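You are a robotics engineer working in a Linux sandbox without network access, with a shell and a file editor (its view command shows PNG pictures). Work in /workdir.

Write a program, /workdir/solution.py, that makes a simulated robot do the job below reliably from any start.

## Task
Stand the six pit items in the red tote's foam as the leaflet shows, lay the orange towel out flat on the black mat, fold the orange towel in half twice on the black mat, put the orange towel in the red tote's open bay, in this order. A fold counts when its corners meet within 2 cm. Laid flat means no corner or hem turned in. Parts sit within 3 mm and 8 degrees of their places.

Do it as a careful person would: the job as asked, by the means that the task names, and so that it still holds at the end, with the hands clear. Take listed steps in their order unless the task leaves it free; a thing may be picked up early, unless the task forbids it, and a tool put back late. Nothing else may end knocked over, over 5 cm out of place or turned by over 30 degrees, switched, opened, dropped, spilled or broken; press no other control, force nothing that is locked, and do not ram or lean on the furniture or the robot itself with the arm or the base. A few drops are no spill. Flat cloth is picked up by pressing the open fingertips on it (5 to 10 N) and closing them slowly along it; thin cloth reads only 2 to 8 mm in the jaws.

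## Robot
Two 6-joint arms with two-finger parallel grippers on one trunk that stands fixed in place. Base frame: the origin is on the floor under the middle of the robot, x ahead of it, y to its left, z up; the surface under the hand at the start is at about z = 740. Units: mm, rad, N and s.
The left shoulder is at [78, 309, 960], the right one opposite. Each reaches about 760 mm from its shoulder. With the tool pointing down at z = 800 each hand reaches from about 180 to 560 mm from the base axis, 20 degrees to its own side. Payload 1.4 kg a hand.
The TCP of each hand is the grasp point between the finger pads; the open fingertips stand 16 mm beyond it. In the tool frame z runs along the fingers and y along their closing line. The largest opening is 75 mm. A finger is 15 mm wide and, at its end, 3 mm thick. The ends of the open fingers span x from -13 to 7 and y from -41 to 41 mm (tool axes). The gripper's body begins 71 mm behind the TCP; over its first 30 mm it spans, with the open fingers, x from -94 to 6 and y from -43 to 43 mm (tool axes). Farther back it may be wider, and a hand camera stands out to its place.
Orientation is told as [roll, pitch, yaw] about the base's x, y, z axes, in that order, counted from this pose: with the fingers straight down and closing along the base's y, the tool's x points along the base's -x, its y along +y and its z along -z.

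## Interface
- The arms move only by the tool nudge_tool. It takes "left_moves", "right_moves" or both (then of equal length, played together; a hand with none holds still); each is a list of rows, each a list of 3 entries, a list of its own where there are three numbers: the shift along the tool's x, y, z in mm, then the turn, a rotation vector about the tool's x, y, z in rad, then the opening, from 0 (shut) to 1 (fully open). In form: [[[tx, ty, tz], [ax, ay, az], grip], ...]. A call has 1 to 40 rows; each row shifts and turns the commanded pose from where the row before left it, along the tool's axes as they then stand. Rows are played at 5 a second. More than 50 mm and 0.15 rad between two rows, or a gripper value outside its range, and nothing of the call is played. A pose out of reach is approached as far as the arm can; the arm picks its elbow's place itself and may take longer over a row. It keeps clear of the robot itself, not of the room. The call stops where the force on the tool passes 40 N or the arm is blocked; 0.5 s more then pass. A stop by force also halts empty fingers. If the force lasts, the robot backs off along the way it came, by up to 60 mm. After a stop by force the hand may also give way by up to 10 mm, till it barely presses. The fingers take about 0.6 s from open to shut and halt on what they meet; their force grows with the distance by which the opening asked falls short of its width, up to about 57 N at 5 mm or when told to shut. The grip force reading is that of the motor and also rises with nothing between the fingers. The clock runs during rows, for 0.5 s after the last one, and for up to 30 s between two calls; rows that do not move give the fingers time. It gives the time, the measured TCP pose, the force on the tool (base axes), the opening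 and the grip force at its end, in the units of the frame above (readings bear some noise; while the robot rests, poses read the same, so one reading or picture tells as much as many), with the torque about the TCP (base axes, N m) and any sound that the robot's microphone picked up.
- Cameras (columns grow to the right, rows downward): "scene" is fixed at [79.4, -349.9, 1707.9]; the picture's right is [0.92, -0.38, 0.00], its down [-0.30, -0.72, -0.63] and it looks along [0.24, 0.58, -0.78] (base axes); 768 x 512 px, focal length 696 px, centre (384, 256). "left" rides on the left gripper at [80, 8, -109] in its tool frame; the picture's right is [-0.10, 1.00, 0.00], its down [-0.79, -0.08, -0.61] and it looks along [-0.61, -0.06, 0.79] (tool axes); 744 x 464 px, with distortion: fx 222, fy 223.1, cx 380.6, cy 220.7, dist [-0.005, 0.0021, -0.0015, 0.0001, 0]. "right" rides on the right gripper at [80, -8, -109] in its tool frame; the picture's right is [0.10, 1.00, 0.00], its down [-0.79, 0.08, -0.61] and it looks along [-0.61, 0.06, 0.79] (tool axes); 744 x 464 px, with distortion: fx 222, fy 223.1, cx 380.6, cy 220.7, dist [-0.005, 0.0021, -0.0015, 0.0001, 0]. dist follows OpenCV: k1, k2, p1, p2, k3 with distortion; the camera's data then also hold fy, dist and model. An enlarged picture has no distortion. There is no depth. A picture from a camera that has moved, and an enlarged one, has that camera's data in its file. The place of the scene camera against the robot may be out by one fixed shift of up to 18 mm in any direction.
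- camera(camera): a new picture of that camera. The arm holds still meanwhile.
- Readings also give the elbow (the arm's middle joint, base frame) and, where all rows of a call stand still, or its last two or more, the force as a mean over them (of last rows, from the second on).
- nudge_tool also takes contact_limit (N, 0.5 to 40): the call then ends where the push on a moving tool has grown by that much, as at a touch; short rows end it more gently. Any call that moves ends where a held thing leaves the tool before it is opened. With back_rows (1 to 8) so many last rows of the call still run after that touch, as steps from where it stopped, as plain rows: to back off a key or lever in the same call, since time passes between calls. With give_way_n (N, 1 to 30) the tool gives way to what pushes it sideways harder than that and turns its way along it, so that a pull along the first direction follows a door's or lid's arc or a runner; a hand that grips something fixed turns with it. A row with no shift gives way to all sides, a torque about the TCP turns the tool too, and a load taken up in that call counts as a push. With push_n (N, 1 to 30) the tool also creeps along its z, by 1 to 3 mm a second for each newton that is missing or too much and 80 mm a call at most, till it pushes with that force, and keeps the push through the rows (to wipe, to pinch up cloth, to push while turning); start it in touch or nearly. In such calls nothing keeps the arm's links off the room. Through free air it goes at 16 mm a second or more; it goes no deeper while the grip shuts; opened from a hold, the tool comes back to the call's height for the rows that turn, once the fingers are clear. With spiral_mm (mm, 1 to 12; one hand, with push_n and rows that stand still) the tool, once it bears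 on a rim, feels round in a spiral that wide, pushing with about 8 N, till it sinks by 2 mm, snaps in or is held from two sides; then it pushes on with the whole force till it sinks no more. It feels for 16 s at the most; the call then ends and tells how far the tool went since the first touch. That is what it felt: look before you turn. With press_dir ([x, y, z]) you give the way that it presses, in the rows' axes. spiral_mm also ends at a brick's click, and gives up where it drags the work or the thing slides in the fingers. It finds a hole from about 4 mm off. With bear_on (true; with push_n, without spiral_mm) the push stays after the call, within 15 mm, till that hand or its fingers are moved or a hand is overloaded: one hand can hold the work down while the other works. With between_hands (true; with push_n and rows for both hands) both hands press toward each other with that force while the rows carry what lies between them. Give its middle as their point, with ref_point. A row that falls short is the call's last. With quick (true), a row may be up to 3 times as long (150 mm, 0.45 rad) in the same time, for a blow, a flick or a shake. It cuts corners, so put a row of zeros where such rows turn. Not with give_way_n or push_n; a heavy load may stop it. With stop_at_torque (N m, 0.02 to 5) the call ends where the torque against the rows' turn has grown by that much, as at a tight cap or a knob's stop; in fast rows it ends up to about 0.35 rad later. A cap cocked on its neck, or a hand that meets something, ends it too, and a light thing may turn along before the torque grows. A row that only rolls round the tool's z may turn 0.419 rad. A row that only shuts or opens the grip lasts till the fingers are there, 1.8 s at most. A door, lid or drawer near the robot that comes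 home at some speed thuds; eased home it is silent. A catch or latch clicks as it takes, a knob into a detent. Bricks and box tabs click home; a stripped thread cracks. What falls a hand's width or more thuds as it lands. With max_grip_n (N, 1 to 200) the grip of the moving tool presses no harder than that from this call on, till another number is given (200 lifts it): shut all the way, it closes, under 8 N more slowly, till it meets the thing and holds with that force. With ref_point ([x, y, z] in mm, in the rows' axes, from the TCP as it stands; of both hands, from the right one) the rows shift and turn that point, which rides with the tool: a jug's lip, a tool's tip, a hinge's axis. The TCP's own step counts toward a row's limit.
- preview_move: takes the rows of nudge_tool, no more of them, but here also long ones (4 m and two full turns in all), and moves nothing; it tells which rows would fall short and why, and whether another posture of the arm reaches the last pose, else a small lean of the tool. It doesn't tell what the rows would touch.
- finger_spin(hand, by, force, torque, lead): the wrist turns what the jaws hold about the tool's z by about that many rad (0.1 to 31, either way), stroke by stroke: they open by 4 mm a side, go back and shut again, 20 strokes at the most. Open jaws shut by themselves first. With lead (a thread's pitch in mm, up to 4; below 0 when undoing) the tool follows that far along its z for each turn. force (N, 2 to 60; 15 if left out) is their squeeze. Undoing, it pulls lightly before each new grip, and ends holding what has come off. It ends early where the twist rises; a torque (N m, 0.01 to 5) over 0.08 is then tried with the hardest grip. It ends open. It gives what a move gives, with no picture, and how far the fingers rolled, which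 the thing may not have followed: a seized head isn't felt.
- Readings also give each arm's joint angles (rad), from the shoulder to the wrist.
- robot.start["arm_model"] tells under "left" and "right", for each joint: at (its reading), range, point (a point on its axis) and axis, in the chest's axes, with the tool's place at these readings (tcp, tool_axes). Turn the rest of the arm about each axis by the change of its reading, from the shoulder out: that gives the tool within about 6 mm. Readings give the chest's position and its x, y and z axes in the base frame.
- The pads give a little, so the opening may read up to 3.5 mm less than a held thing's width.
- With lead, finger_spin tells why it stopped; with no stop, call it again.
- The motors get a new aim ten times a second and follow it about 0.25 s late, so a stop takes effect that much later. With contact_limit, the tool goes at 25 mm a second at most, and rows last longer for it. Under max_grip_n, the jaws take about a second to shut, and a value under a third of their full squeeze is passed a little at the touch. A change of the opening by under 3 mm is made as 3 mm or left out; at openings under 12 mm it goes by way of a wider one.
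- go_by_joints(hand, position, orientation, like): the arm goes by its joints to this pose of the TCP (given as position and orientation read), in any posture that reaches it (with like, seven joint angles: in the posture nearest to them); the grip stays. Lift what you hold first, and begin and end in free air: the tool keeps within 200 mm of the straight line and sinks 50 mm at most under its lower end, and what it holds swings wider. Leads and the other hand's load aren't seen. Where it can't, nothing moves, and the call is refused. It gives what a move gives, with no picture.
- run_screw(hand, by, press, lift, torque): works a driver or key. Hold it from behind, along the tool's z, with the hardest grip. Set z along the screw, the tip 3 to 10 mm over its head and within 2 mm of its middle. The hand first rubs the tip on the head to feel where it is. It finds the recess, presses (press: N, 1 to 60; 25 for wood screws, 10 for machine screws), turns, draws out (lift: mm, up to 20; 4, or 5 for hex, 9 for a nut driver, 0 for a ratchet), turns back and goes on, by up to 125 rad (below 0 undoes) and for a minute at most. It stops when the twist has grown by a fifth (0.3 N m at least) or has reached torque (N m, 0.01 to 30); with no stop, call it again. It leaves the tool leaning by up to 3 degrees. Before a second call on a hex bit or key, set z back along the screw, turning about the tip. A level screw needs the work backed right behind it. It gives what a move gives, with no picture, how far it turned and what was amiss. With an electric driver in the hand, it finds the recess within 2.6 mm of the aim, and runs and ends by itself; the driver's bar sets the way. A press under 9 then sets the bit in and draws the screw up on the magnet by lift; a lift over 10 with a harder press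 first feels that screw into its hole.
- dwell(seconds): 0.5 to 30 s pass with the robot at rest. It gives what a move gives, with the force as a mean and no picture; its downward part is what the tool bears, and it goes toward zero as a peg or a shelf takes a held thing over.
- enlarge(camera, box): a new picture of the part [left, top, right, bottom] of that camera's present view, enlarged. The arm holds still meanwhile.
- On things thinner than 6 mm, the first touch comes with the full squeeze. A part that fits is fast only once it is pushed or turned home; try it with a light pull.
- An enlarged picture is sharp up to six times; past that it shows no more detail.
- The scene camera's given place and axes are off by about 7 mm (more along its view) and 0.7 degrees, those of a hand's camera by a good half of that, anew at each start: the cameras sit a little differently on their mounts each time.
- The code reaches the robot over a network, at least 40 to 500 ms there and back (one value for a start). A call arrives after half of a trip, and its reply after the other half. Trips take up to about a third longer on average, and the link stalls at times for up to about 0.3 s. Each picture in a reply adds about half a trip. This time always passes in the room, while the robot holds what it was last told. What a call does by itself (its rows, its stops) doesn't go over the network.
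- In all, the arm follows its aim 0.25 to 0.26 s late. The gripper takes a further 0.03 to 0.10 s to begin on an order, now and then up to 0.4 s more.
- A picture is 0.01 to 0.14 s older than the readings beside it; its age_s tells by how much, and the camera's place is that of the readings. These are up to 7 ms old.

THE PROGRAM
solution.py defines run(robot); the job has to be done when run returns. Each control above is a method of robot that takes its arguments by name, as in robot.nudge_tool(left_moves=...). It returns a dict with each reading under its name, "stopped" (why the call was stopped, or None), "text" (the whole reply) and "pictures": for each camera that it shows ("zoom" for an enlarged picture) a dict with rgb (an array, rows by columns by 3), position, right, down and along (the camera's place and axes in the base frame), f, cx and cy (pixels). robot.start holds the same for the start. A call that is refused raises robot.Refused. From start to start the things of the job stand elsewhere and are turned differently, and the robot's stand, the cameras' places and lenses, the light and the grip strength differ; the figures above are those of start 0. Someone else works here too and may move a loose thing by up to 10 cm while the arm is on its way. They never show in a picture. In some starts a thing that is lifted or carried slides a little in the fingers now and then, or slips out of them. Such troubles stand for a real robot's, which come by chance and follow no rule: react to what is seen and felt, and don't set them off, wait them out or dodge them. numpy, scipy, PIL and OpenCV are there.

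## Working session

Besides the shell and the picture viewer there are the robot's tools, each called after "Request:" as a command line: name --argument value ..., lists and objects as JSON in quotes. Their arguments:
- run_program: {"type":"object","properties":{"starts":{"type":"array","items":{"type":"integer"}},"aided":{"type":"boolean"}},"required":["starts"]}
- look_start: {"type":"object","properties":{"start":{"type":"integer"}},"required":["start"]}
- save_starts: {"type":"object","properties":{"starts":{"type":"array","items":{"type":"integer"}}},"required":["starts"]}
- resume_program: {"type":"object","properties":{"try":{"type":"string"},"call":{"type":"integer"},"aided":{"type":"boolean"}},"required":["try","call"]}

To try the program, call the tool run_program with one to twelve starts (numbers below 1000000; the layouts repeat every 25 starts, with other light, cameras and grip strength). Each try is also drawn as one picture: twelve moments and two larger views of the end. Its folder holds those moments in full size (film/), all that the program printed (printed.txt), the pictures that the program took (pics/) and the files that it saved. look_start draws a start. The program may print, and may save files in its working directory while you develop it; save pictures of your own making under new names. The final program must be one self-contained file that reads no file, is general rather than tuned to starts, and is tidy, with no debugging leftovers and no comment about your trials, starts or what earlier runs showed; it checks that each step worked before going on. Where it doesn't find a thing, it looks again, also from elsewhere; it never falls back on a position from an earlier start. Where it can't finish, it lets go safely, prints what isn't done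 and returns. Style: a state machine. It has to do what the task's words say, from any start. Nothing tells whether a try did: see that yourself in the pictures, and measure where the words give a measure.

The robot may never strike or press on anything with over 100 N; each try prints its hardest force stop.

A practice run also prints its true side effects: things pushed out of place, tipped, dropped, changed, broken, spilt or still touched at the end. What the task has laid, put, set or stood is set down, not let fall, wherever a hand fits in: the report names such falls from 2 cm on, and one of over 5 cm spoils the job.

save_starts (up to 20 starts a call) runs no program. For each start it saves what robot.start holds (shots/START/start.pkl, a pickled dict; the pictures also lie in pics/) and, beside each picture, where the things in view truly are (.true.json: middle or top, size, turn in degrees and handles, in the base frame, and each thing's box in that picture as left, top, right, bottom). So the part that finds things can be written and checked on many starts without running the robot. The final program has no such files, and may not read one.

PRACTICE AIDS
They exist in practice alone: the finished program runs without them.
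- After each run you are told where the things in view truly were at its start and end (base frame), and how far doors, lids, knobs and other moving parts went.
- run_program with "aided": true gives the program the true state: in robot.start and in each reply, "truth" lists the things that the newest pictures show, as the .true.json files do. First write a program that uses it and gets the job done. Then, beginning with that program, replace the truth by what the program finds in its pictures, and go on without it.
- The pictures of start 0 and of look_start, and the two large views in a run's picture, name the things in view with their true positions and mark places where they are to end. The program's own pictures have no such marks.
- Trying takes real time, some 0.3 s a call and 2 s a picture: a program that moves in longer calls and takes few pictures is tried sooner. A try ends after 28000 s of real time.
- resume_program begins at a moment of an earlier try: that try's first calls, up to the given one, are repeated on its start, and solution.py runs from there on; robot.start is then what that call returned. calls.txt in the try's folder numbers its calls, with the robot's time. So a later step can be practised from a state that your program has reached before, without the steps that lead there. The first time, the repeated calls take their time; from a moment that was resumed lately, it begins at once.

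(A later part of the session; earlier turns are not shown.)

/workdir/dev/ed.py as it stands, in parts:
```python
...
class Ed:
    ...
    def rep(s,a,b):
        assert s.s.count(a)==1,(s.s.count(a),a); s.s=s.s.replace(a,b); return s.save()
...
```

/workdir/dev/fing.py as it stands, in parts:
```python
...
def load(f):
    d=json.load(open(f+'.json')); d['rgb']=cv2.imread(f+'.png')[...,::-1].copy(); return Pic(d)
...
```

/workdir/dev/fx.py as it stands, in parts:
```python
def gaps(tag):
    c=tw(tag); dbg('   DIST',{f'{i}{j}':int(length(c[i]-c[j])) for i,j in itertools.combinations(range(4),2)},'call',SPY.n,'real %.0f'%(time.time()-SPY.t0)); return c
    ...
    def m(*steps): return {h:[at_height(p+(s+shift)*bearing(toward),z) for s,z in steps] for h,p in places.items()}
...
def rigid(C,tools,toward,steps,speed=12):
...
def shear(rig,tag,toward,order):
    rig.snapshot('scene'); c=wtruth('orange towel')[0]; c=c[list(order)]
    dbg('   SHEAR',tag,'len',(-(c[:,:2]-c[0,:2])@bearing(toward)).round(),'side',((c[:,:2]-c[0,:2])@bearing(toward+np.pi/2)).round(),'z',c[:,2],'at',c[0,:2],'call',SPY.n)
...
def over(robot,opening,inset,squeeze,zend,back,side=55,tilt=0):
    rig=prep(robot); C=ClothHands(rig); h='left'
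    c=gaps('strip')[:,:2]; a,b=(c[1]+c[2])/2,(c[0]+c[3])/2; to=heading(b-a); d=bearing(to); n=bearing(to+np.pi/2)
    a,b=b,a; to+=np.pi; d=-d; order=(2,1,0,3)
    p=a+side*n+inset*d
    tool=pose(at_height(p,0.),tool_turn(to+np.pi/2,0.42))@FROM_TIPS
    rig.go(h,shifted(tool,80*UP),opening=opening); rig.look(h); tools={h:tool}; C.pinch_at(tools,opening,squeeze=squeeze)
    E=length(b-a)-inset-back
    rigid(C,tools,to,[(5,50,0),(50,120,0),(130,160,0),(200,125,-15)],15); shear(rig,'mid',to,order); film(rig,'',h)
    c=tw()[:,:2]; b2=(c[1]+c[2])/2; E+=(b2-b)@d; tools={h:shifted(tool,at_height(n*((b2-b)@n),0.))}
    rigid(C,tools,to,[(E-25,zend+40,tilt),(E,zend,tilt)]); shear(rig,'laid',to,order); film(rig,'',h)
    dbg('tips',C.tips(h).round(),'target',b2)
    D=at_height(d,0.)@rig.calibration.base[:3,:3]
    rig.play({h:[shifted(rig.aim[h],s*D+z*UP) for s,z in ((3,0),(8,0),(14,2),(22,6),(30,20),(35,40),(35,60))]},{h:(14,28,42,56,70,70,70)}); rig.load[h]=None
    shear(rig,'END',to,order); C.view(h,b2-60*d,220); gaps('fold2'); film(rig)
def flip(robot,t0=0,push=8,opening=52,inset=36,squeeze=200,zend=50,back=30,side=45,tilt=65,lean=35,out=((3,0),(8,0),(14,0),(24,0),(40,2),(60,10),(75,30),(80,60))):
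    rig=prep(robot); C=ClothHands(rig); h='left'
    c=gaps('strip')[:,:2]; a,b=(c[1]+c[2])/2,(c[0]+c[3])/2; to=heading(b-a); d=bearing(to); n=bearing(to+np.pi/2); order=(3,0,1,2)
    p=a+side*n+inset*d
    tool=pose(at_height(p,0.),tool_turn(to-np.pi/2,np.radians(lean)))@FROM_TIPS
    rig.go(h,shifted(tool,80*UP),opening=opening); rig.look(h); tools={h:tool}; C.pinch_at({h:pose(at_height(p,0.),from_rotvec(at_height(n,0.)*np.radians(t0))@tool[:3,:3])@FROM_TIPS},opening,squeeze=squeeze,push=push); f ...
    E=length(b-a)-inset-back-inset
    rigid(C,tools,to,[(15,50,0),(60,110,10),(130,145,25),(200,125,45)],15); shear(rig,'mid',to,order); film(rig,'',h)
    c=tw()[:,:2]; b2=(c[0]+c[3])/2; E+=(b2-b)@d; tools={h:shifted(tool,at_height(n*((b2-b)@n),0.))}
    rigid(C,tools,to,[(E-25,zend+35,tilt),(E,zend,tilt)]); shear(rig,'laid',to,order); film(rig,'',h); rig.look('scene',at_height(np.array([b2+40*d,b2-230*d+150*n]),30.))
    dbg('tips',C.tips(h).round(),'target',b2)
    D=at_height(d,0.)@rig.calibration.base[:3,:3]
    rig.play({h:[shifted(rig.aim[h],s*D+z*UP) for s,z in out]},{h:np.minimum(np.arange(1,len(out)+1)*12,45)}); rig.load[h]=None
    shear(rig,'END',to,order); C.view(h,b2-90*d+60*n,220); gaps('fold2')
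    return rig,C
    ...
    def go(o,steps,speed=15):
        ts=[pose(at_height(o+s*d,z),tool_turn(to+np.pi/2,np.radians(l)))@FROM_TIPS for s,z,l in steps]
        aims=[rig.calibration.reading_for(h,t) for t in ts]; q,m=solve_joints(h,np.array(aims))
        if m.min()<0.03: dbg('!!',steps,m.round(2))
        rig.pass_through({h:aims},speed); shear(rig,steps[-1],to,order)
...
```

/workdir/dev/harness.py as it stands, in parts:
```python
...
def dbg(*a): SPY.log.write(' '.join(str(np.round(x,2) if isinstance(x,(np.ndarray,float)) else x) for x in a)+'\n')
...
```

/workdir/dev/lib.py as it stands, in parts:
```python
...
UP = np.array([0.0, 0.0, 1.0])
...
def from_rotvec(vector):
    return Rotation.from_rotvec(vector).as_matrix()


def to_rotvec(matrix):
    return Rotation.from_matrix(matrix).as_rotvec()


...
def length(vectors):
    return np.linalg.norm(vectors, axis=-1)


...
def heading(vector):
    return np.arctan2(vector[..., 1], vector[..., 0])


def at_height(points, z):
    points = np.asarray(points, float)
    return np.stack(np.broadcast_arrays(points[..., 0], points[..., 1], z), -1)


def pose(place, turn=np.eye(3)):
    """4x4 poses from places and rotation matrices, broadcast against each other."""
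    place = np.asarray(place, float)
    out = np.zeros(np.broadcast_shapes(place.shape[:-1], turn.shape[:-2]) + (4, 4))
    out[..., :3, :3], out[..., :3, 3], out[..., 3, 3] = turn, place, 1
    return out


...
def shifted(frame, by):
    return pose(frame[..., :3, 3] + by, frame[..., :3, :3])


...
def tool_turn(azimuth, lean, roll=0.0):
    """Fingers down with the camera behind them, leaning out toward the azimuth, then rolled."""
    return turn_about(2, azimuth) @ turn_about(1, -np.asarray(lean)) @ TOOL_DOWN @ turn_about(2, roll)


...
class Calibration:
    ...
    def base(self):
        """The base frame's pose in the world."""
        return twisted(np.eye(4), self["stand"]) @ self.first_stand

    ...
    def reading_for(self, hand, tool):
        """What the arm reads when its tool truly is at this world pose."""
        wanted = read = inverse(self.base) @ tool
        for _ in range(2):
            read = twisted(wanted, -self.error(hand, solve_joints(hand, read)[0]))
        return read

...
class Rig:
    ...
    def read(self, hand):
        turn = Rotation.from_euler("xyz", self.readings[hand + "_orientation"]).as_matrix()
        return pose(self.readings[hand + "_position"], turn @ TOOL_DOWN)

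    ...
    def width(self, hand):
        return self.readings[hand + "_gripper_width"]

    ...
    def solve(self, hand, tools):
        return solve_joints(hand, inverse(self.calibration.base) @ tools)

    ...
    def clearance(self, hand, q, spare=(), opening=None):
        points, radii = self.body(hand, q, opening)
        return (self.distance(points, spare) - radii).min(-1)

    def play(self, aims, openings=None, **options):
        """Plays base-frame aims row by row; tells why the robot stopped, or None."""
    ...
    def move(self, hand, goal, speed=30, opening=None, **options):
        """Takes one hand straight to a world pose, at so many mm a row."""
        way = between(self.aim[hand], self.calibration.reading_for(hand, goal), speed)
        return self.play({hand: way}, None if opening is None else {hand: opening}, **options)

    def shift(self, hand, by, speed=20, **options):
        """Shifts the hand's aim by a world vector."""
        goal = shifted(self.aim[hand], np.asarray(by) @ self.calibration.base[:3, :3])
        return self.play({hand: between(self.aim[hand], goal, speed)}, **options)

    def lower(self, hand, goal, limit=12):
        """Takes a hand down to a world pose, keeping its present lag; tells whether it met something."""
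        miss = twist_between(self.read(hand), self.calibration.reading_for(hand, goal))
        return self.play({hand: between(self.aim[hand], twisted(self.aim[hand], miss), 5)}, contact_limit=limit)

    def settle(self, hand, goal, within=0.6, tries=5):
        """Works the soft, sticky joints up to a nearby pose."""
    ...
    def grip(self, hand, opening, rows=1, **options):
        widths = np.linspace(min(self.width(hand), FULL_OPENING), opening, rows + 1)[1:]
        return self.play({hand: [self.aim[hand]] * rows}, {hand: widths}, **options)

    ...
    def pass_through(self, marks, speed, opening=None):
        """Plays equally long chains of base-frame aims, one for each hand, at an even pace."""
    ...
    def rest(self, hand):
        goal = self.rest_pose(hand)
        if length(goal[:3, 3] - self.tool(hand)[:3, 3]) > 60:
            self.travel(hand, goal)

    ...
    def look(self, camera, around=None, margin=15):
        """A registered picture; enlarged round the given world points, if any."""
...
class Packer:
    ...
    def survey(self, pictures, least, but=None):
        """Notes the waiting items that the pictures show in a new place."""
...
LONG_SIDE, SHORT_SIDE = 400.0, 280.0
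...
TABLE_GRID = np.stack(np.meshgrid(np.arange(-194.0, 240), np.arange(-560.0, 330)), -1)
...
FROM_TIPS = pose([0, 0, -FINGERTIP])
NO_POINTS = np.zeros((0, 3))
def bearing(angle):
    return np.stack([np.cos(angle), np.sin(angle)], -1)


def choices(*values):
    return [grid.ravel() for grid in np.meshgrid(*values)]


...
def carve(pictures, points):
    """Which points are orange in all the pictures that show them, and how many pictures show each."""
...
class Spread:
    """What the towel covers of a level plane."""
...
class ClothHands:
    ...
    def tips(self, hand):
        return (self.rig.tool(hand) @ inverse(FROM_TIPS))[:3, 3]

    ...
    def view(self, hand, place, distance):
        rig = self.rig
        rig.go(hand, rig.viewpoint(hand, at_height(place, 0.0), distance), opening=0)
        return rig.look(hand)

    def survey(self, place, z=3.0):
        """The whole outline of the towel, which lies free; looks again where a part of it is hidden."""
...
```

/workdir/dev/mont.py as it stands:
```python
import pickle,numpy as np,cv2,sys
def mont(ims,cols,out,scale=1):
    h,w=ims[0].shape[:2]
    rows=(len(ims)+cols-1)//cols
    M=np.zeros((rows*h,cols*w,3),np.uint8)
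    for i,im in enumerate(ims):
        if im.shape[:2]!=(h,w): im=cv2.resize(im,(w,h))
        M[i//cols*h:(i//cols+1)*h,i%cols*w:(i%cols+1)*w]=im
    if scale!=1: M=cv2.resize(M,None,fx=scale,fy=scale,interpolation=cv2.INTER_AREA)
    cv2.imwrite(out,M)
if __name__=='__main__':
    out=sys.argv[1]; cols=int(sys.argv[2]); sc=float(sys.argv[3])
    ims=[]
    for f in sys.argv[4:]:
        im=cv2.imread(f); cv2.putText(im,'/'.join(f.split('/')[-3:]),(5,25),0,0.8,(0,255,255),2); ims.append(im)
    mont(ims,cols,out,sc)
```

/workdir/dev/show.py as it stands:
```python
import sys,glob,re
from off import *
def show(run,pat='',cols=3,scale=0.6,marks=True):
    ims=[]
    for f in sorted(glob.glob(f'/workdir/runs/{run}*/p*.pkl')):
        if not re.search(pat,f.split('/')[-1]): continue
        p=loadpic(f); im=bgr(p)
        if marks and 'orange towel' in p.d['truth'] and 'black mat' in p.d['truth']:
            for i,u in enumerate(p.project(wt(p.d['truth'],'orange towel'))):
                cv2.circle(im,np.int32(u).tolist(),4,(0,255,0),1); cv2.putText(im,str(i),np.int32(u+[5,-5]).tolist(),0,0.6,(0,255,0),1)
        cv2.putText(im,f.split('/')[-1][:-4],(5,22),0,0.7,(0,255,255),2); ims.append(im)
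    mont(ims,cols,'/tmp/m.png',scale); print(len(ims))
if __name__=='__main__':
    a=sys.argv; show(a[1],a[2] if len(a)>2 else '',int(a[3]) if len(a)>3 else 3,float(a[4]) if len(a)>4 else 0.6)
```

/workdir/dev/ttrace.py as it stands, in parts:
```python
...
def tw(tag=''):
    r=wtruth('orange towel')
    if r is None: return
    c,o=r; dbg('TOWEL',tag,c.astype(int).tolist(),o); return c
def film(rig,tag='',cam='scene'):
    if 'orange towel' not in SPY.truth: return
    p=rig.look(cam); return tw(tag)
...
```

View /tmp/m.png

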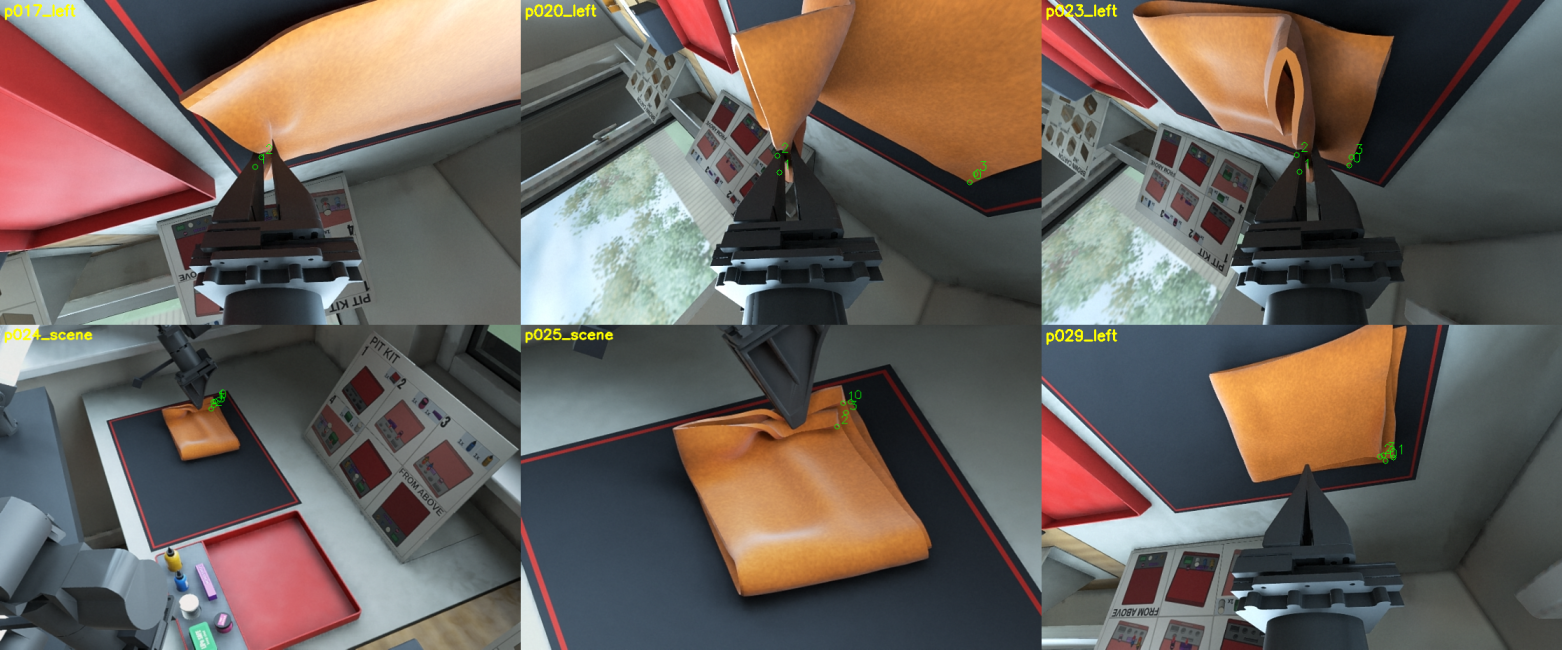

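```bash
cd /workdir/dev
python3 - <<'E'
s=open('fx.py').read()
s=s.replace("def flip(robot,t0=0,push=8,opening=52,inset=36,squeeze=200,zend=50,back=30,side=45,tilt=65,lean=35,out=((3,0),(8,0),(14,0),(24,0),(40,2),(60,10),(75,30),(80,60))):","def flip(robot,t0=-10,push=8,opening=52,inset=22,squeeze=200,zend=38,back=8,side=45,tilt=25,lean=22,fix=-13,out=((1,0),(3,0),(6,0),(12,0),(22,2),(32,10),(35,30),(35,60))):")
s=s.replace("E+=(b2-b)@d; tools={h:shifted(tool,at_height(n*((b2-b)@n),0.))}\n    rigid(C,tools,to,[(E-25,zend+35","E+=(b2-b)@d; tools={h:shifted(tool,at_height(n*((b2-b)@n+fix),0.))}\n    rigid(C,tools,to,[(E-25,zend+35")
s=s.replace("; rig.look('scene',at_height(np.array([b2+40*d,b2-230*d+150*n]),30.))","")
s+='''
def aimed(rig,h,place,toward,tilt,opening=10,near=None):
    """fingers point along 'toward' by tilt; closing in that plane"""
    lean,flipd,dt=choices(np.radians(np.arange(-60,61,4)),[0,np.pi],np.radians(np.arange(-40,41,4)))
    R=from_rotvec(-(tilt+dt)[:,None]*at_height(bearing(toward+np.pi/2),0.))@tool_turn(toward+np.pi/2+flipd,lean)
    T=pose(place,R)@FROM_TIPS; q,m=rig.solve(h,T)
    cost=lean**2+20*dt**2+30*np.maximum(.12-m,0)+4*np.maximum(.25-m,0)
    if near is not None: cost+=length(to_rotvec(R@near[:3,:3].T))**2
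    i=cost.argmin(); dbg('   aimed',np.round(place),'lean',np.degrees(lean[i]).round(),'dt',np.degrees(dt[i]).round(),'m',m[i].round(2),'cl',rig.clearance(h,q[i],('towel','table'),opening).round())
    return T[i]
def stow(rig,C,tilt=45,opening=55,deep=12,squeeze=200,lift=38,push=6,side=0):
    h='right'; tilt=np.radians(tilt)
    sp=C.survey(np.array([40,80.]),10); c=tw()[:,:2].mean(0)
    (cx,cy),(w,l),ang=cv2.minAreaRect(np.float32(sp.rim)); ang=np.radians(ang)+(np.pi/2 if l>w else 0); w,l=sorted((w,l)); d=bearing(ang)*np.sign(bearing(ang)@(c-[cx,cy])); to=heading(d); n=bearing(to+np.pi/2)
    dbg('package',cx,cy,w,l,np.degrees(to)); rig.rest('left'); order=(3,0,1,2)
    p=np.array([cx,cy])+(deep-l/2)*d-side*n; z0=opening/2*np.sin(tilt)
    T=aimed(rig,h,at_height(p,z0),to,tilt,opening); D=at_height(d,0.)
    rig.go(h,shifted(T,70*UP-25*D),opening=opening); rig.look(h)
    rig.move(h,shifted(T,25*UP-22*D)); rig.settle(h,shifted(T,15*UP-22*D),within=1.5,tries=3); rig.lower(h,shifted(T,-2*UP-22*D)); dbg('low',C.tips(h),z0)
    rig.shift(h,24*D,speed=6); dbg('in',C.tips(h)); film(rig,'',h)
    y=T[:3,1]*-np.sign(T[2,1]); Y=y@rig.calibration.base[:3,:3]; sh=np.linspace(0,1,10)[1:]
    rig.play({h:[shifted(rig.aim[h],s*opening/2*Y) for s in sh]},{h:(1-sh)*opening},max_grip_n=squeeze); rig.grip(h,0,2); rig.load[h]=NO_POINTS
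    dbg('grip',rig.width(h),C.tips(h)); shear(rig,'gripped',to,order); film(rig,'',h)
    p=C.tips(h)[:2]
    for marks in ([(*p,18,to),(36,-150,20,np.pi/2),(36,-215,lift,np.pi/2)],[(36,-330,lift,np.pi/2)],[(36,-420,22,np.pi/2),(36,-468,10,np.pi/2)]):
        ts=[]
        for x,y,z,a in marks: T=aimed(rig,h,[x,y,z],a,tilt,near=T); ts.append(T)
        rig.pass_through({h:[rig.calibration.reading_for(h,t) for t in ts]},14); shear(rig,'drag',np.pi/2,order); film(rig,'',h)
    D=np.array([0,1.,0])@rig.calibration.base[:3,:3]
    rig.play({h:[shifted(rig.aim[h],s*D+z*UP) for s,z in ((3,3),(6,6),(9,9),(12,12),(0,14),(-12,22),(-20,50),(-20,80))]},{h:(18,26,34,42,42,42,42,42)}); rig.load[h]=None
    shear(rig,'STOWED',np.pi/2,order); rig.blocks.pop('towel'); C.view(h,np.array([36,-390.]),260); gaps('stowed')
'''
open('fx.py','w').write(s)
E
./X "stow(*flip(robot))"
```

```text
(no output)
```

Request:
resume_program --try "034_start2" --call 434 --aided true

```text
start 2: the program ran to its end; ended at 1025 s after 54 calls; force stops 0; side effects: none; picture: runs/044_start2/film.png
truly, at the start (base frame, mm): yellow oil bottle middle [331.0, 49.0, 781.0], turned -98.0 degrees; blue cleaner bottle middle [533.0, 77.0, 778.0], turned 140.0 degrees; clear wheel tube middle [435.0, 94.0, 766.0], turned -50.0 degrees; green battery tin middle [536.0, 157.0, 759.0], turned -40.0 degrees; purple step gauge middle [372.0, 60.0, 756.0], turned -88.0 degrees; pink grease pot middle [284.0, -58.0, 759.0], turned 54.0 degrees; orange towel middle [460.0, 268.0, 768.0], its own corners [[373.0, 310.0, 745.0], [477.0, 198.0, 745.0], [396.0, 250.0, 769.0], [551.0, 367.0, 746.0]], 22% lying open; black mat top [435.0, 160.0, 742.0], turned -90.0 degrees; red tote's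 open bay top [471.0, -230.0, 744.0], turned -90.0 degrees; red tote middle [425.0, -230.0, 754.0], turned -90.0 degrees
truly, at the end (base frame, mm): yellow oil bottle middle [304.0, -158.0, 793.0], turned -134.0 degrees; blue cleaner bottle middle [298.0, -208.0, 790.0], turned 101.0 degrees; clear wheel tube middle [291.0, -261.0, 778.0], turned -73.0 degrees; green battery tin middle [284.0, -327.0, 771.0], turned 83.0 degrees; purple step gauge middle [339.0, -220.0, 768.0], turned -97.0 degrees; pink grease pot middle [327.0, -313.0, 771.0], turned 47.0 degrees; orange towel middle [468.0, -215.0, 761.0], its own corners [[523.0, -120.0, 786.0], [525.0, -120.0, 801.0], [525.0, -152.0, 805.0], [521.0, -116.0, 772.0]], 25% lying open; black mat top [435.0, 160.0, 742.0], turned -90.0 degrees; red tote's open bay top [458.0, -269.0, 744.0], turned -97.0 degrees; red tote middle [412.0, -264.0, 754.0], turned -97.0 degrees; shipping label middle [508.0, -505.0, 815.0], turned -90.0 degrees; black motor box middle [340.0, -470.0, 758.0], turned 7.0 degrees; label feeder middle [546.0, -505.0, 777.0], turned -90.0 degrees; pit kit leaflet middle [797.0, -78.0, 873.0], turned -89.0 degrees; yellow wheel box middle [348.0, -545.0, 755.0], turned -4.0 degrees; white shell box middle [395.0, -630.0, 774.0], turned 0.0 degrees
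real 180 s
```

```bash
cd /workdir/dev; ./T '044' | grep -v "TOWEL\|STATE"; python3 show.py '044' 'p0(2[6-9]|[3-9][0-9])' 3 0.7
```

```text
== /workdir/runs/044_start2/log.txt
 DIST {'01': 397,'02': 400,'03': 10,'12': 12,'13': 395,'23': 398} call 7 real 15
 PINCH left [ 48 -178] closing 88.0 lean 22.0 width 8.1 tips [ 59 -178 6]
 SHEAR mid len [ 0 -1 158 169] side [ 0 -5 12 19] z [ 3 12 143 131] at [109 178] call 19
 SHEAR laid len [ 0 -1 43 49] side [ 0 -5 1 7] z [ 3 12 52 36] at [109 178] call 22
tips [ 73 142 34] target [111.5 178.5]
 SHEAR END len [ 0 -1 -6 13] side [ 0 -5 -7 2] z [ 3 10 27 31] at [109 178] call 25
 DIST {'01': 17,'02': 26,'03': 8,'12': 21,'13': 25,'23': 30} call 27 real 92
 SPREAD area 0.27 open 0 (-27,-11 a102 b3) (-22,184 a87 b1) (130,187 a76 b1) (123,-20 a82 b5)
package 47.72 86.73 156.49 206.81 87.61
 aimed [44 -5 19] lean 4.0 dt 0.0 m 0.43 cl 56.0
low [ 46.04 -24.87 22.67] 19.45
in [49.06 -2.6 22.63]
grip 7.9 [47.56 -9.68 10.51]
 SHEAR gripped len [ 0 -1 -5 18] side [ 0 -4 -7 -1] z [ 3 10 28 32] at [109 176] call 40
 aimed [ 48 -10 18] lean 4.0 dt 0.0 m 0.41 cl 52.0
 aimed [ 36 -150 20] lean 4.0 dt 0.0 m 0.59 cl 24.0
 aimed [ 36 -215 38] lean 0.0 dt 0.0 m 0.52 cl 29.0
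 SHEAR drag len [ 0 -2 -5 18] side [ 0 -4 -6 -1] z [ 3 10 28 32] at [ 83 -26] call 43
 aimed [ 36 -330 38] lean 0.0 dt 0.0 m 0.49 cl 35.0
 SHEAR drag len [ 0 -1 -5 20] side [ 0 -5 -7 -5] z [ 3 10 28 32] at [ 81 -141] call 46
 aimed [ 36 -420 22] lean 0.0 dt 0.0 m 0.45 cl 4.0
 aimed [ 36 -468 10] lean 0.0 dt 0.0 m 0.3 cl -23.0
 SHEAR drag len [ 0 3 4 35] side [ 0 -3 -4 -5] z [29 44 58 63] at [ 86 -276] call 49
 SHEAR STOWED len [ 0 4 4 36] side [ 0 -2 -4 -4] z [30 44 59 63] at [ 86 -276] call 52
 DIST {'01': 15,'02': 37,'03': 14,'12': 32,'13': 29,'23': 49} call 54 real 180
9
```

View /tmp/m.png

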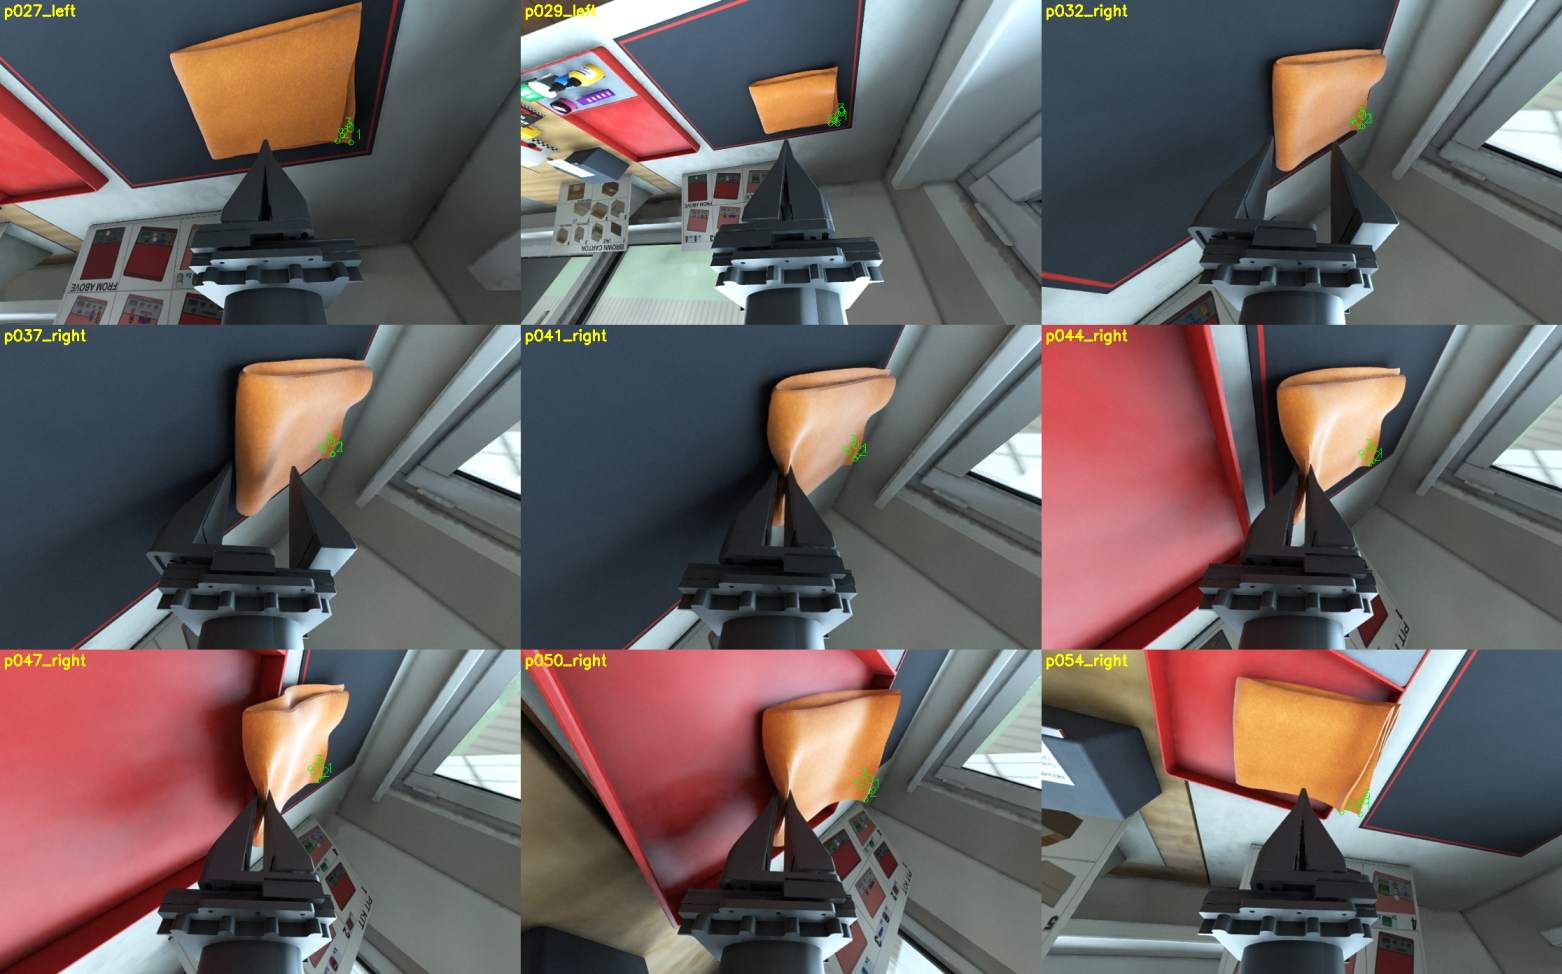

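```bash
cd /workdir/dev
grep -A40 "SHEAR gripped" ../runs/044_start2/log.txt | grep -v aimed | cut -c1-190; python3 - <<'E'
import pickle,glob
for f in sorted(glob.glob('/workdir/runs/044*/p0[45]*.pkl')):
    d=pickle.load(open(f,'rb')); print(f[-14:],d['truth']['red tote'])
E
```

```text
   SHEAR gripped len [ 0. -1. -5. 18.] side [ 0. -4. -7. -1.] z [ 3. 10. 28. 32.] at [109. 176.] call 40
  [41] camera camera=right t=None real=3.5  
     fix right 12 0.57 d [-0.1  0.4  0.1] [-0.   0.5 -0.6] sd [3.2 4.  2. ] tote [ -12.3  -389.79   -0.  ]
TOWEL  [[113, 177, 10], [116, 181, 28], [109, 158, 32], [109, 176, 3]] 0.26
  [42] nudge_tool rx19 p[467.2, -58.3, 782.8] F[0.3, 0.5, -1.7] w7.7 g36.8  t=1005.7 real=11.7  
  [43] camera camera=scene t=None real=1.8  
   SHEAR drag len [ 0. -2. -5. 18.] side [ 0. -4. -6. -1.] z [ 3. 10. 28. 32.] at [ 83. -26.] call 43
  [44] camera camera=right t=None real=2.3  
     fix right 78 1.00 d [-0.7 -0.8  0.1] [-3.3  8.6 -2. ] sd [2.2 0.4 1.2] tote [ -12.3  -389.54   -0.  ]
TOWEL  [[87, -24, 10], [89, -21, 28], [84, -44, 32], [82, -26, 3]] 0.26
  [45] nudge_tool rx10 p[474.5, -174.6, 798.7] F[-2.4, 1.3, 1.1] w7.7 g36.4  t=1010.4 real=7.4  
  [46] camera camera=scene t=None real=2.5  
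   SHEAR drag len [ 0. -1. -5. 20.] side [ 0. -5. -7. -5.] z [ 3. 10. 28. 32.] at [  81. -141.] call 46
  [47] camera camera=right t=None real=3.2  
     fix right 49 0.73 d [ 0.1 -0.2 -0.1] [ 0.4 -0.  -0.8] sd [2.  0.9 0.9] tote [ -12.3  -389.52   -0.  ]
TOWEL  [[86, -140, 10], [88, -136, 28], [86, -161, 32], [81, -141, 3]] 0.26
  [48] nudge_tool rx11 p[475.7, -309.6, 776.1] F[-4.4, 2.5, 2.5] w7.7 g36.6  t=1015.3 real=10.5  
  [49] camera camera=scene t=None real=3.5  
   SHEAR drag len [ 0.  3.  4. 35.] side [ 0. -3. -4. -5.] z [29. 44. 58. 63.] at [  86. -276.] call 49
  [50] camera camera=right t=None real=3.6  
     fix right 20 0.47 d [ 0.  -0.   0.1] [-1.2 -0.   0.7] sd [1.5 1.5 1.2] tote [ -12.3  -389.52   -0.  ]
TOWEL  [[89, -280, 44], [90, -280, 58], [91, -311, 63], [86, -276, 30]] 0.25
  [51] nudge_tool rx8 p[472.0, -333.0, 842.0] F[4.2, -1.1, -1.6] w41.8 g0.1  t=1019.7 real=6.6  
  [52] camera camera=scene t=None real=1.8  
   SHEAR STOWED len [ 0.  4.  4. 36.] side [ 0. -2. -4. -4.] z [30. 44. 59. 63.] at [  86. -276.] call 52
  [53] nudge_tool rx9 p[474.4, -221.0, 872.6] F[0.8, -0.5, -0.8] w0.0 g39.7  t=1023.6 real=1.8  
  [54] camera camera=right t=None real=1.5  
     fix right 123 1.00 d [ 0.1 -0.6 -0.2] [ 0.6  0.3 -1. ] sd [1.4 0.5 0.4] tote [ -22.41 -424.59   -0.12]
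TOWEL stowed [[88, -280, 44], [90, -280, 59], [90, -312, 63], [86, -276, 30]] 0.25
   DIST {'01': 15, '02': 37, '03': 14, '12': 32, '13': 29, '23': 49} call 54 real 180
p041_right.pkl {'name': 'red tote', 'centre': [423.0, -229.0, 754.0], 'size': [260.0, 300.0, 28.0], 'yaw': -90.0, 'tilt': 0, 'foot_top_z': [740.0, 768.0]}
p044_right.pkl {'name': 'red tote', 'centre': [423.0, -229.0, 754.0], 'size': [260.0, 300.0, 28.0], 'yaw': -90.0, 'tilt': 0, 'foot_top_z': [740.0, 768.0]}
p047_right.pkl {'name': 'red tote', 'centre': [412.0, -264.0, 754.0], 'size': [260.0, 300.0, 28.0], 'yaw': -97.0, 'tilt': 0, 'foot_top_z': [740.0, 768.0]}
p050_right.pkl {'name': 'red tote', 'centre': [412.0, -264.0, 754.0], 'size': [260.0, 300.0, 28.0], 'yaw': -97.0, 'tilt': 0, 'foot_top_z': [740.0, 768.0]}
p054_right.pkl {'name': 'red tote', 'centre': [412.0, -264.0, 754.0], 'size': [260.0, 300.0, 28.0], 'yaw': -97.0, 'tilt': 0, 'foot_top_z': [740.0, 768.0]}
```

```bash
cd /workdir/dev; cat ed.py; cat t_sp.py; sed -n 30,60p off.py; grep -n "^[A-Z_, ]* = " ../src/2*.py ../src/35*.py | cut -c1-170; grep -n -A22 "def towel_pixels" ../src/*.py | cut -d- -f3- ; grep -n -A14 "^def outline" ../src/*.py | cut -d- -f3-
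```

```text
import glob
class Ed:
    def __init__(s,n): s.f=glob.glob(f'/workdir/src/{n}_*.py')[0] if isinstance(n,int) or n.isdigit() else n; s.s=open(s.f).read()
    def rep(s,a,b):
        assert s.s.count(a)==1,(s.s.count(a),a); s.s=s.s.replace(a,b); return s.save()
    def span(s,a,z,b):
        assert s.s.count(a)==1,(s.s.count(a),a); i=s.s.index(a); j=s.s.index(z,i+1) if z else len(s.s); s.s=s.s[:i]+b+s.s[j:]; return s.save()
    def before(s,a,b): return s.rep(a,b+a)
    def save(s): open(s.f,'w').write(s.s); return s
from off import *
import sys
ims=[]
for f in sys.argv[1:]:
    ps=[loadpic(glob.glob(f'/workdir/runs/{f.split("/")[0]}*/p{int(n):03d}*.pkl')[0]) for n in f.split('/')[1:]]; p=ps[-1]; t=time.time(); s=Spread(ps)
    tr=wt(p.d['truth'],'orange towel') if p.d['truth'] else np.zeros((0,3))
    print(f,round(s.area/112000,2),s.open_ended.sum(),*[f'({c.place[0]:.0f},{c.place[1]:.0f} a{np.degrees(c.angle):.0f} b{c.blunt:.1f})' for c in s.corners],tr.astype(int).tolist(),round(time.time()-t,2))
    im=np.uint8(p.sample(p.rgb,p.project(at_height(TABLE_GRID,3.)))[...,::-1]).copy(); o=TABLE_GRID[0,0]
    for r,u in zip(s.rim[::3],s.open_ended[::3]): im[tuple(np.int32((r-o).round())[::-1])]=(0,0,255) if u else (255,255,0)
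    for c in s.corners: cv2.circle(im,np.int32(c.place-o).tolist(),5,(255,0,255),1)
    for c in tr: cv2.circle(im,np.int32(c[:2]-o).tolist(),3,(0,255,0),1)
    ims.append(im[260:])
mont(ims,4,'/tmp/m.png',0.9)
    return p
def bgr(p): return np.ascontiguousarray(p.rgb[...,::-1].astype(np.uint8))
../src/25_station.py:3:MAT_HALF = np.array([165.0, 230.0])
../src/25_station.py:4:MAT_CORNERS = at_height(np.array([(1, 1), (-1, 1), (-1, -1), (1, -1)]) * MAT_HALF, 0.0)
../src/25_station.py:5:MAT_LINE_HALF = np.array([157.15, 222.0])
../src/25_station.py:6:MAT_HEIGHT = 742.0
../src/25_station.py:7:TOTE_HALF = np.array([150.0, 130.0])
../src/25_station.py:8:TOTE_BESIDE_MAT = np.array([-10.0, -390.0])
../src/25_station.py:9:RIM_TOP, FOAM_TOP, POCKET_FLOOR, BAY_FLOOR = 26.0, 24.0, 12.0, 2.0
../src/25_station.py:10:BAY_MIDDLE, BAY_HALF = np.array([46.5, 0.0]), np.array([100.0, 127.0])
../src/25_station.py:11:FOAM_MIDDLE, FOAM_HALF = np.array([-102.0, 0.0]), np.array([45.0, 126.8])
../src/25_station.py:12:POCKET_GAP = 0.7
../src/25_station.py:14:POCKETS = {"pink grease pot": ((-78, -60), (14,)), "purple step gauge": ((-78, 35), (7, 40)),
../src/25_station.py:17:RED_LINE, TOTE_RIM, FOAM_EDGE, POCKET_RIM, POCKET_FOOT = range(5)
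../src/25_station.py:130:    JOINT_AXES = (2, 1, 1, 1, 0, 2)
../src/25_station.py:131:    LINK_MASSES = (0, 1.5, 1.0, 0.5, 0.4, 0.7)
../src/25_station.py:132:    PLAY = np.r_[[0.002] * 3, [0.004] * 3, [0.5] * 3]
../src/35_finding.py:3:WORK_LOW, WORK_HIGH = np.array([-195.0, -540.0]), np.array([195.0, 320.0])
../src/35_finding.py:55:ITEMS = {item.name: item for item in [
../src/35_finding.py:195:def towel_pixels(picture):
    """How much of each pixel the towel covers. Bright light turns it yellow; pale orange is reflected light."""
    rgb = cv2.GaussianBlur(picture.rgb, (0, 0), 0.8)
    hue, saturation, value = cv2.split(cv2.cvtColor(rgb, cv2.COLOR_RGB2HSV))
    glare = np.clip((value - 200) / 45, 0, 1)
    orange = (hue > 12) & (hue < 38 + 18 * glare) & (saturation > 0.42 - 0.2 * glare) & (saturation * value > 10)
    _, labels, stats, _ = cv2.connectedComponentsWithStats(cv2.erode(np.uint8(orange), np.ones((4, 4))))
    core = np.uint8((labels > 0) & (stats[labels, cv2.CC_STAT_AREA] > 150))
    chroma = saturation * value * cv2.dilate(core, np.ones((8, 8)), anchor=(3, 3))
    return np.maximum(cv2.erode(core, np.ones((3, 3))), chroma / np.maximum(cv2.dilate(chroma, np.ones((7, 7))), 12))


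def towel_heap(pictures):
    """The crumpled towel as an obstacle: where all the pictures that show the place are orange."""
    grid = np.stack(np.meshgrid(np.arange(-220, 221, 5.0), np.arange(-280, 321, 5.0)), -1)
    votes = np.zeros(grid.shape[:2])
    for picture in pictures:
        pixels = picture.project(at_height(grid, 12.0))
        orange = cv2.dilate(picture.orange, np.ones((7, 7)))
        votes += picture.shows(pixels) * np.where(picture.sample(orange, pixels) > 0.5, 1, -1)
    count, labels, stats, _ = cv2.connectedComponentsWithStats(np.uint8(votes > 0))
    if count < 2 or stats[1:, 4].max() < 100:
        return None
../src/25_station.py:25:def outline(half, spacing, inset=0.0):
    """Points and outward normals round a circle (one half size) or a rectangle (two)."""
    if len(half) == 1:
        normals = ring(int(2 * np.pi * half[0] / spacing))
        return normals * half[0], normals
    points, normals = [], []
    for normal in ring(4).round():
        along = normal[::-1]
        end = abs(along @ half) - inset
        for t in np.linspace(-end, end, max(2, int(2 * end / spacing))):
            points.append(normal * half + t * along)
            normals.append(normal)
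    return np.array(points), np.array(normals)
```

```bash
cd /workdir/dev; cat > e_.py <<'E'
from ed import Ed
e=Ed(45)
e.rep('''    """What the towel covers of a level plane."""

    def __init__(self, pictures, z=3.0):
        orange, views = carve(pictures, at_height(TABLE_GRID, z))
''','''    """What the towel covers of the table, if it is so many layers thick."""

    def __init__(self, pictures, layers=1):
        orange, views = carve(pictures, at_height(TABLE_GRID, np.array([1, LAYER * layers - 1])[:, None, None]))
        orange, views = orange.all(0), views.min(0)
''')
e.rep("LONG_SIDE, SHORT_SIDE = 400.0, 280.0","LONG_SIDE, SHORT_SIDE, LAYER = 400.0, 280.0, 6.0")
e.rep("def survey(self, place, z=3.0):","def survey(self, place, layers=1):").rep("Spread(pictures, z)","Spread(pictures, layers)")
E
python3 e_.py; python3 build.py; sed -i 's/s=Spread(ps)/s=Spread(ps,LY)/; s/^for f in sys.argv\[1:\]:/for f in sys.argv[1:]:\n    f,LY=(f+":1").split(":")[:2]; LY=int(LY)/; s/^    im=np.uint8/    print("    rect",np.round(np.hstack(cv2.minAreaRect(np.float32(s.rim)))))\n    im=np.uint8/' t_sp.py; ls ../runs/034*/*.pkl | tail -22 | xargs -n1 basename | tr '\n' ' '; ls ../runs/028*/*.pkl | tail -8 | xargs -n1 basename | tr '\n' ' '; ls ../runs/044*/*.pkl | xargs -n1 basename | tr '\n' ' '
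```

```text
p003_left.pkl p003_right.pkl p003_scene.pkl p004_left.pkl p005_right.pkl p006_left.pkl p007_right.pkl p009_left.pkl p011_right.pkl p054_right.pkl p055_scene.pkl p060_left.pkl p062_left.pkl p107_right.pkl p114_left.pkl p124_scene.pkl p128_scene.pkl p133_left.pkl p135_left.pkl p137_left.pkl p138_scene.pkl p003_left.pkl p003_right.pkl p003_scene.pkl p004_left.pkl p005_right.pkl p006_left.pkl p007_right.pkl p009_left.pkl p017_left.pkl p020_left.pkl p023_left.pkl p027_left.pkl p029_left.pkl p032_right.pkl p037_right.pkl p041_right.pkl p044_right.pkl p047_right.pkl p050_right.pkl p054_right.pkl 
```

```bash
cd /workdir/dev; python3 t_sp.py 028/133/135/137 028/133 044/29:4 044/27:4 044/23:2 044/20:2 044/9:2 044/54:4; python3 build.py; cat > /dev/null
```

```text
028/133/135/137 0.95 0 (-165,-195 a92 b2.4) (-158,206 a85 b0.1) (120,160 a83 b0.2) (105,-190 a103 b0.7) [[110, 166, 5], [108, -191, 3], [-165, -193, 3], [-156, 206, 3]] 0.39
    rect [-27.   1. 407. 288.  88.]
028/133 0.91 237 (-165,-195 a92 b2.6) (135,157 a47 b1.2) (105,-191 a101 b1.6) [[110, 166, 5], [108, -191, 3], [-165, -193, 3], [-156, 206, 3]] 0.11
    rect [-25.  -6. 405. 295.  86.]
044/29 0.23 0 (-26,-7 a94 b2.1) (-19,178 a97 b0.5) (118,184 a78 b0.3) (112,-15 a81 b5.2) [[114, 179, 10], [116, 184, 27], [107, 165, 31], [109, 178, 3]] 0.11
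    rect [ 44.  88. 199. 141.  88.]
044/27 0.24 90 (-28,-5 a94 b2.6) (118,184 a75 b0.1) (110,-15 a85 b3.0) [[114, 179, 10], [116, 184, 27], [107, 165, 31], [109, 178, 3]] 0.13
    rect [ 42.  88. 200. 144.  87.]
044/23 0.28 380 (115,178 a97 b0.3) (135,-44 a82 b5.8) [[114, 179, 12], [107, 135, 51], [100, 130, 36], [109, 178, 3]] 0.14
    rect [ 67.  68. 224. 181.  87.]
044/20 0.52 444 (115,179 a94 b0.7) [[114, 179, 12], [92, 20, 143], [84, 10, 131], [109, 178, 3]] 0.14
    rect [110. -31. 230. 435.  15.]
044/9 0.3 350 (-27,-197 a94 b0.4) (95,-198 a112 b1.0) [[108, 197, 12], [98, -200, 8], [87, -203, 3], [103, 195, 3]] 0.15
    rect [ 45. -33. 336. 132.  87.]
044/54 0.26 67 (-29,-471 a107 b1.7) (-51,-283 a75 b4.1) (114,-260 a68 b1.1) (110,-470 a100 b2.1) [[88, -280, 44], [90, -280, 59], [90, -312, 63], [86, -276, 30]] 0.14
    rect [  42. -373.  167.  211.    5.]
```

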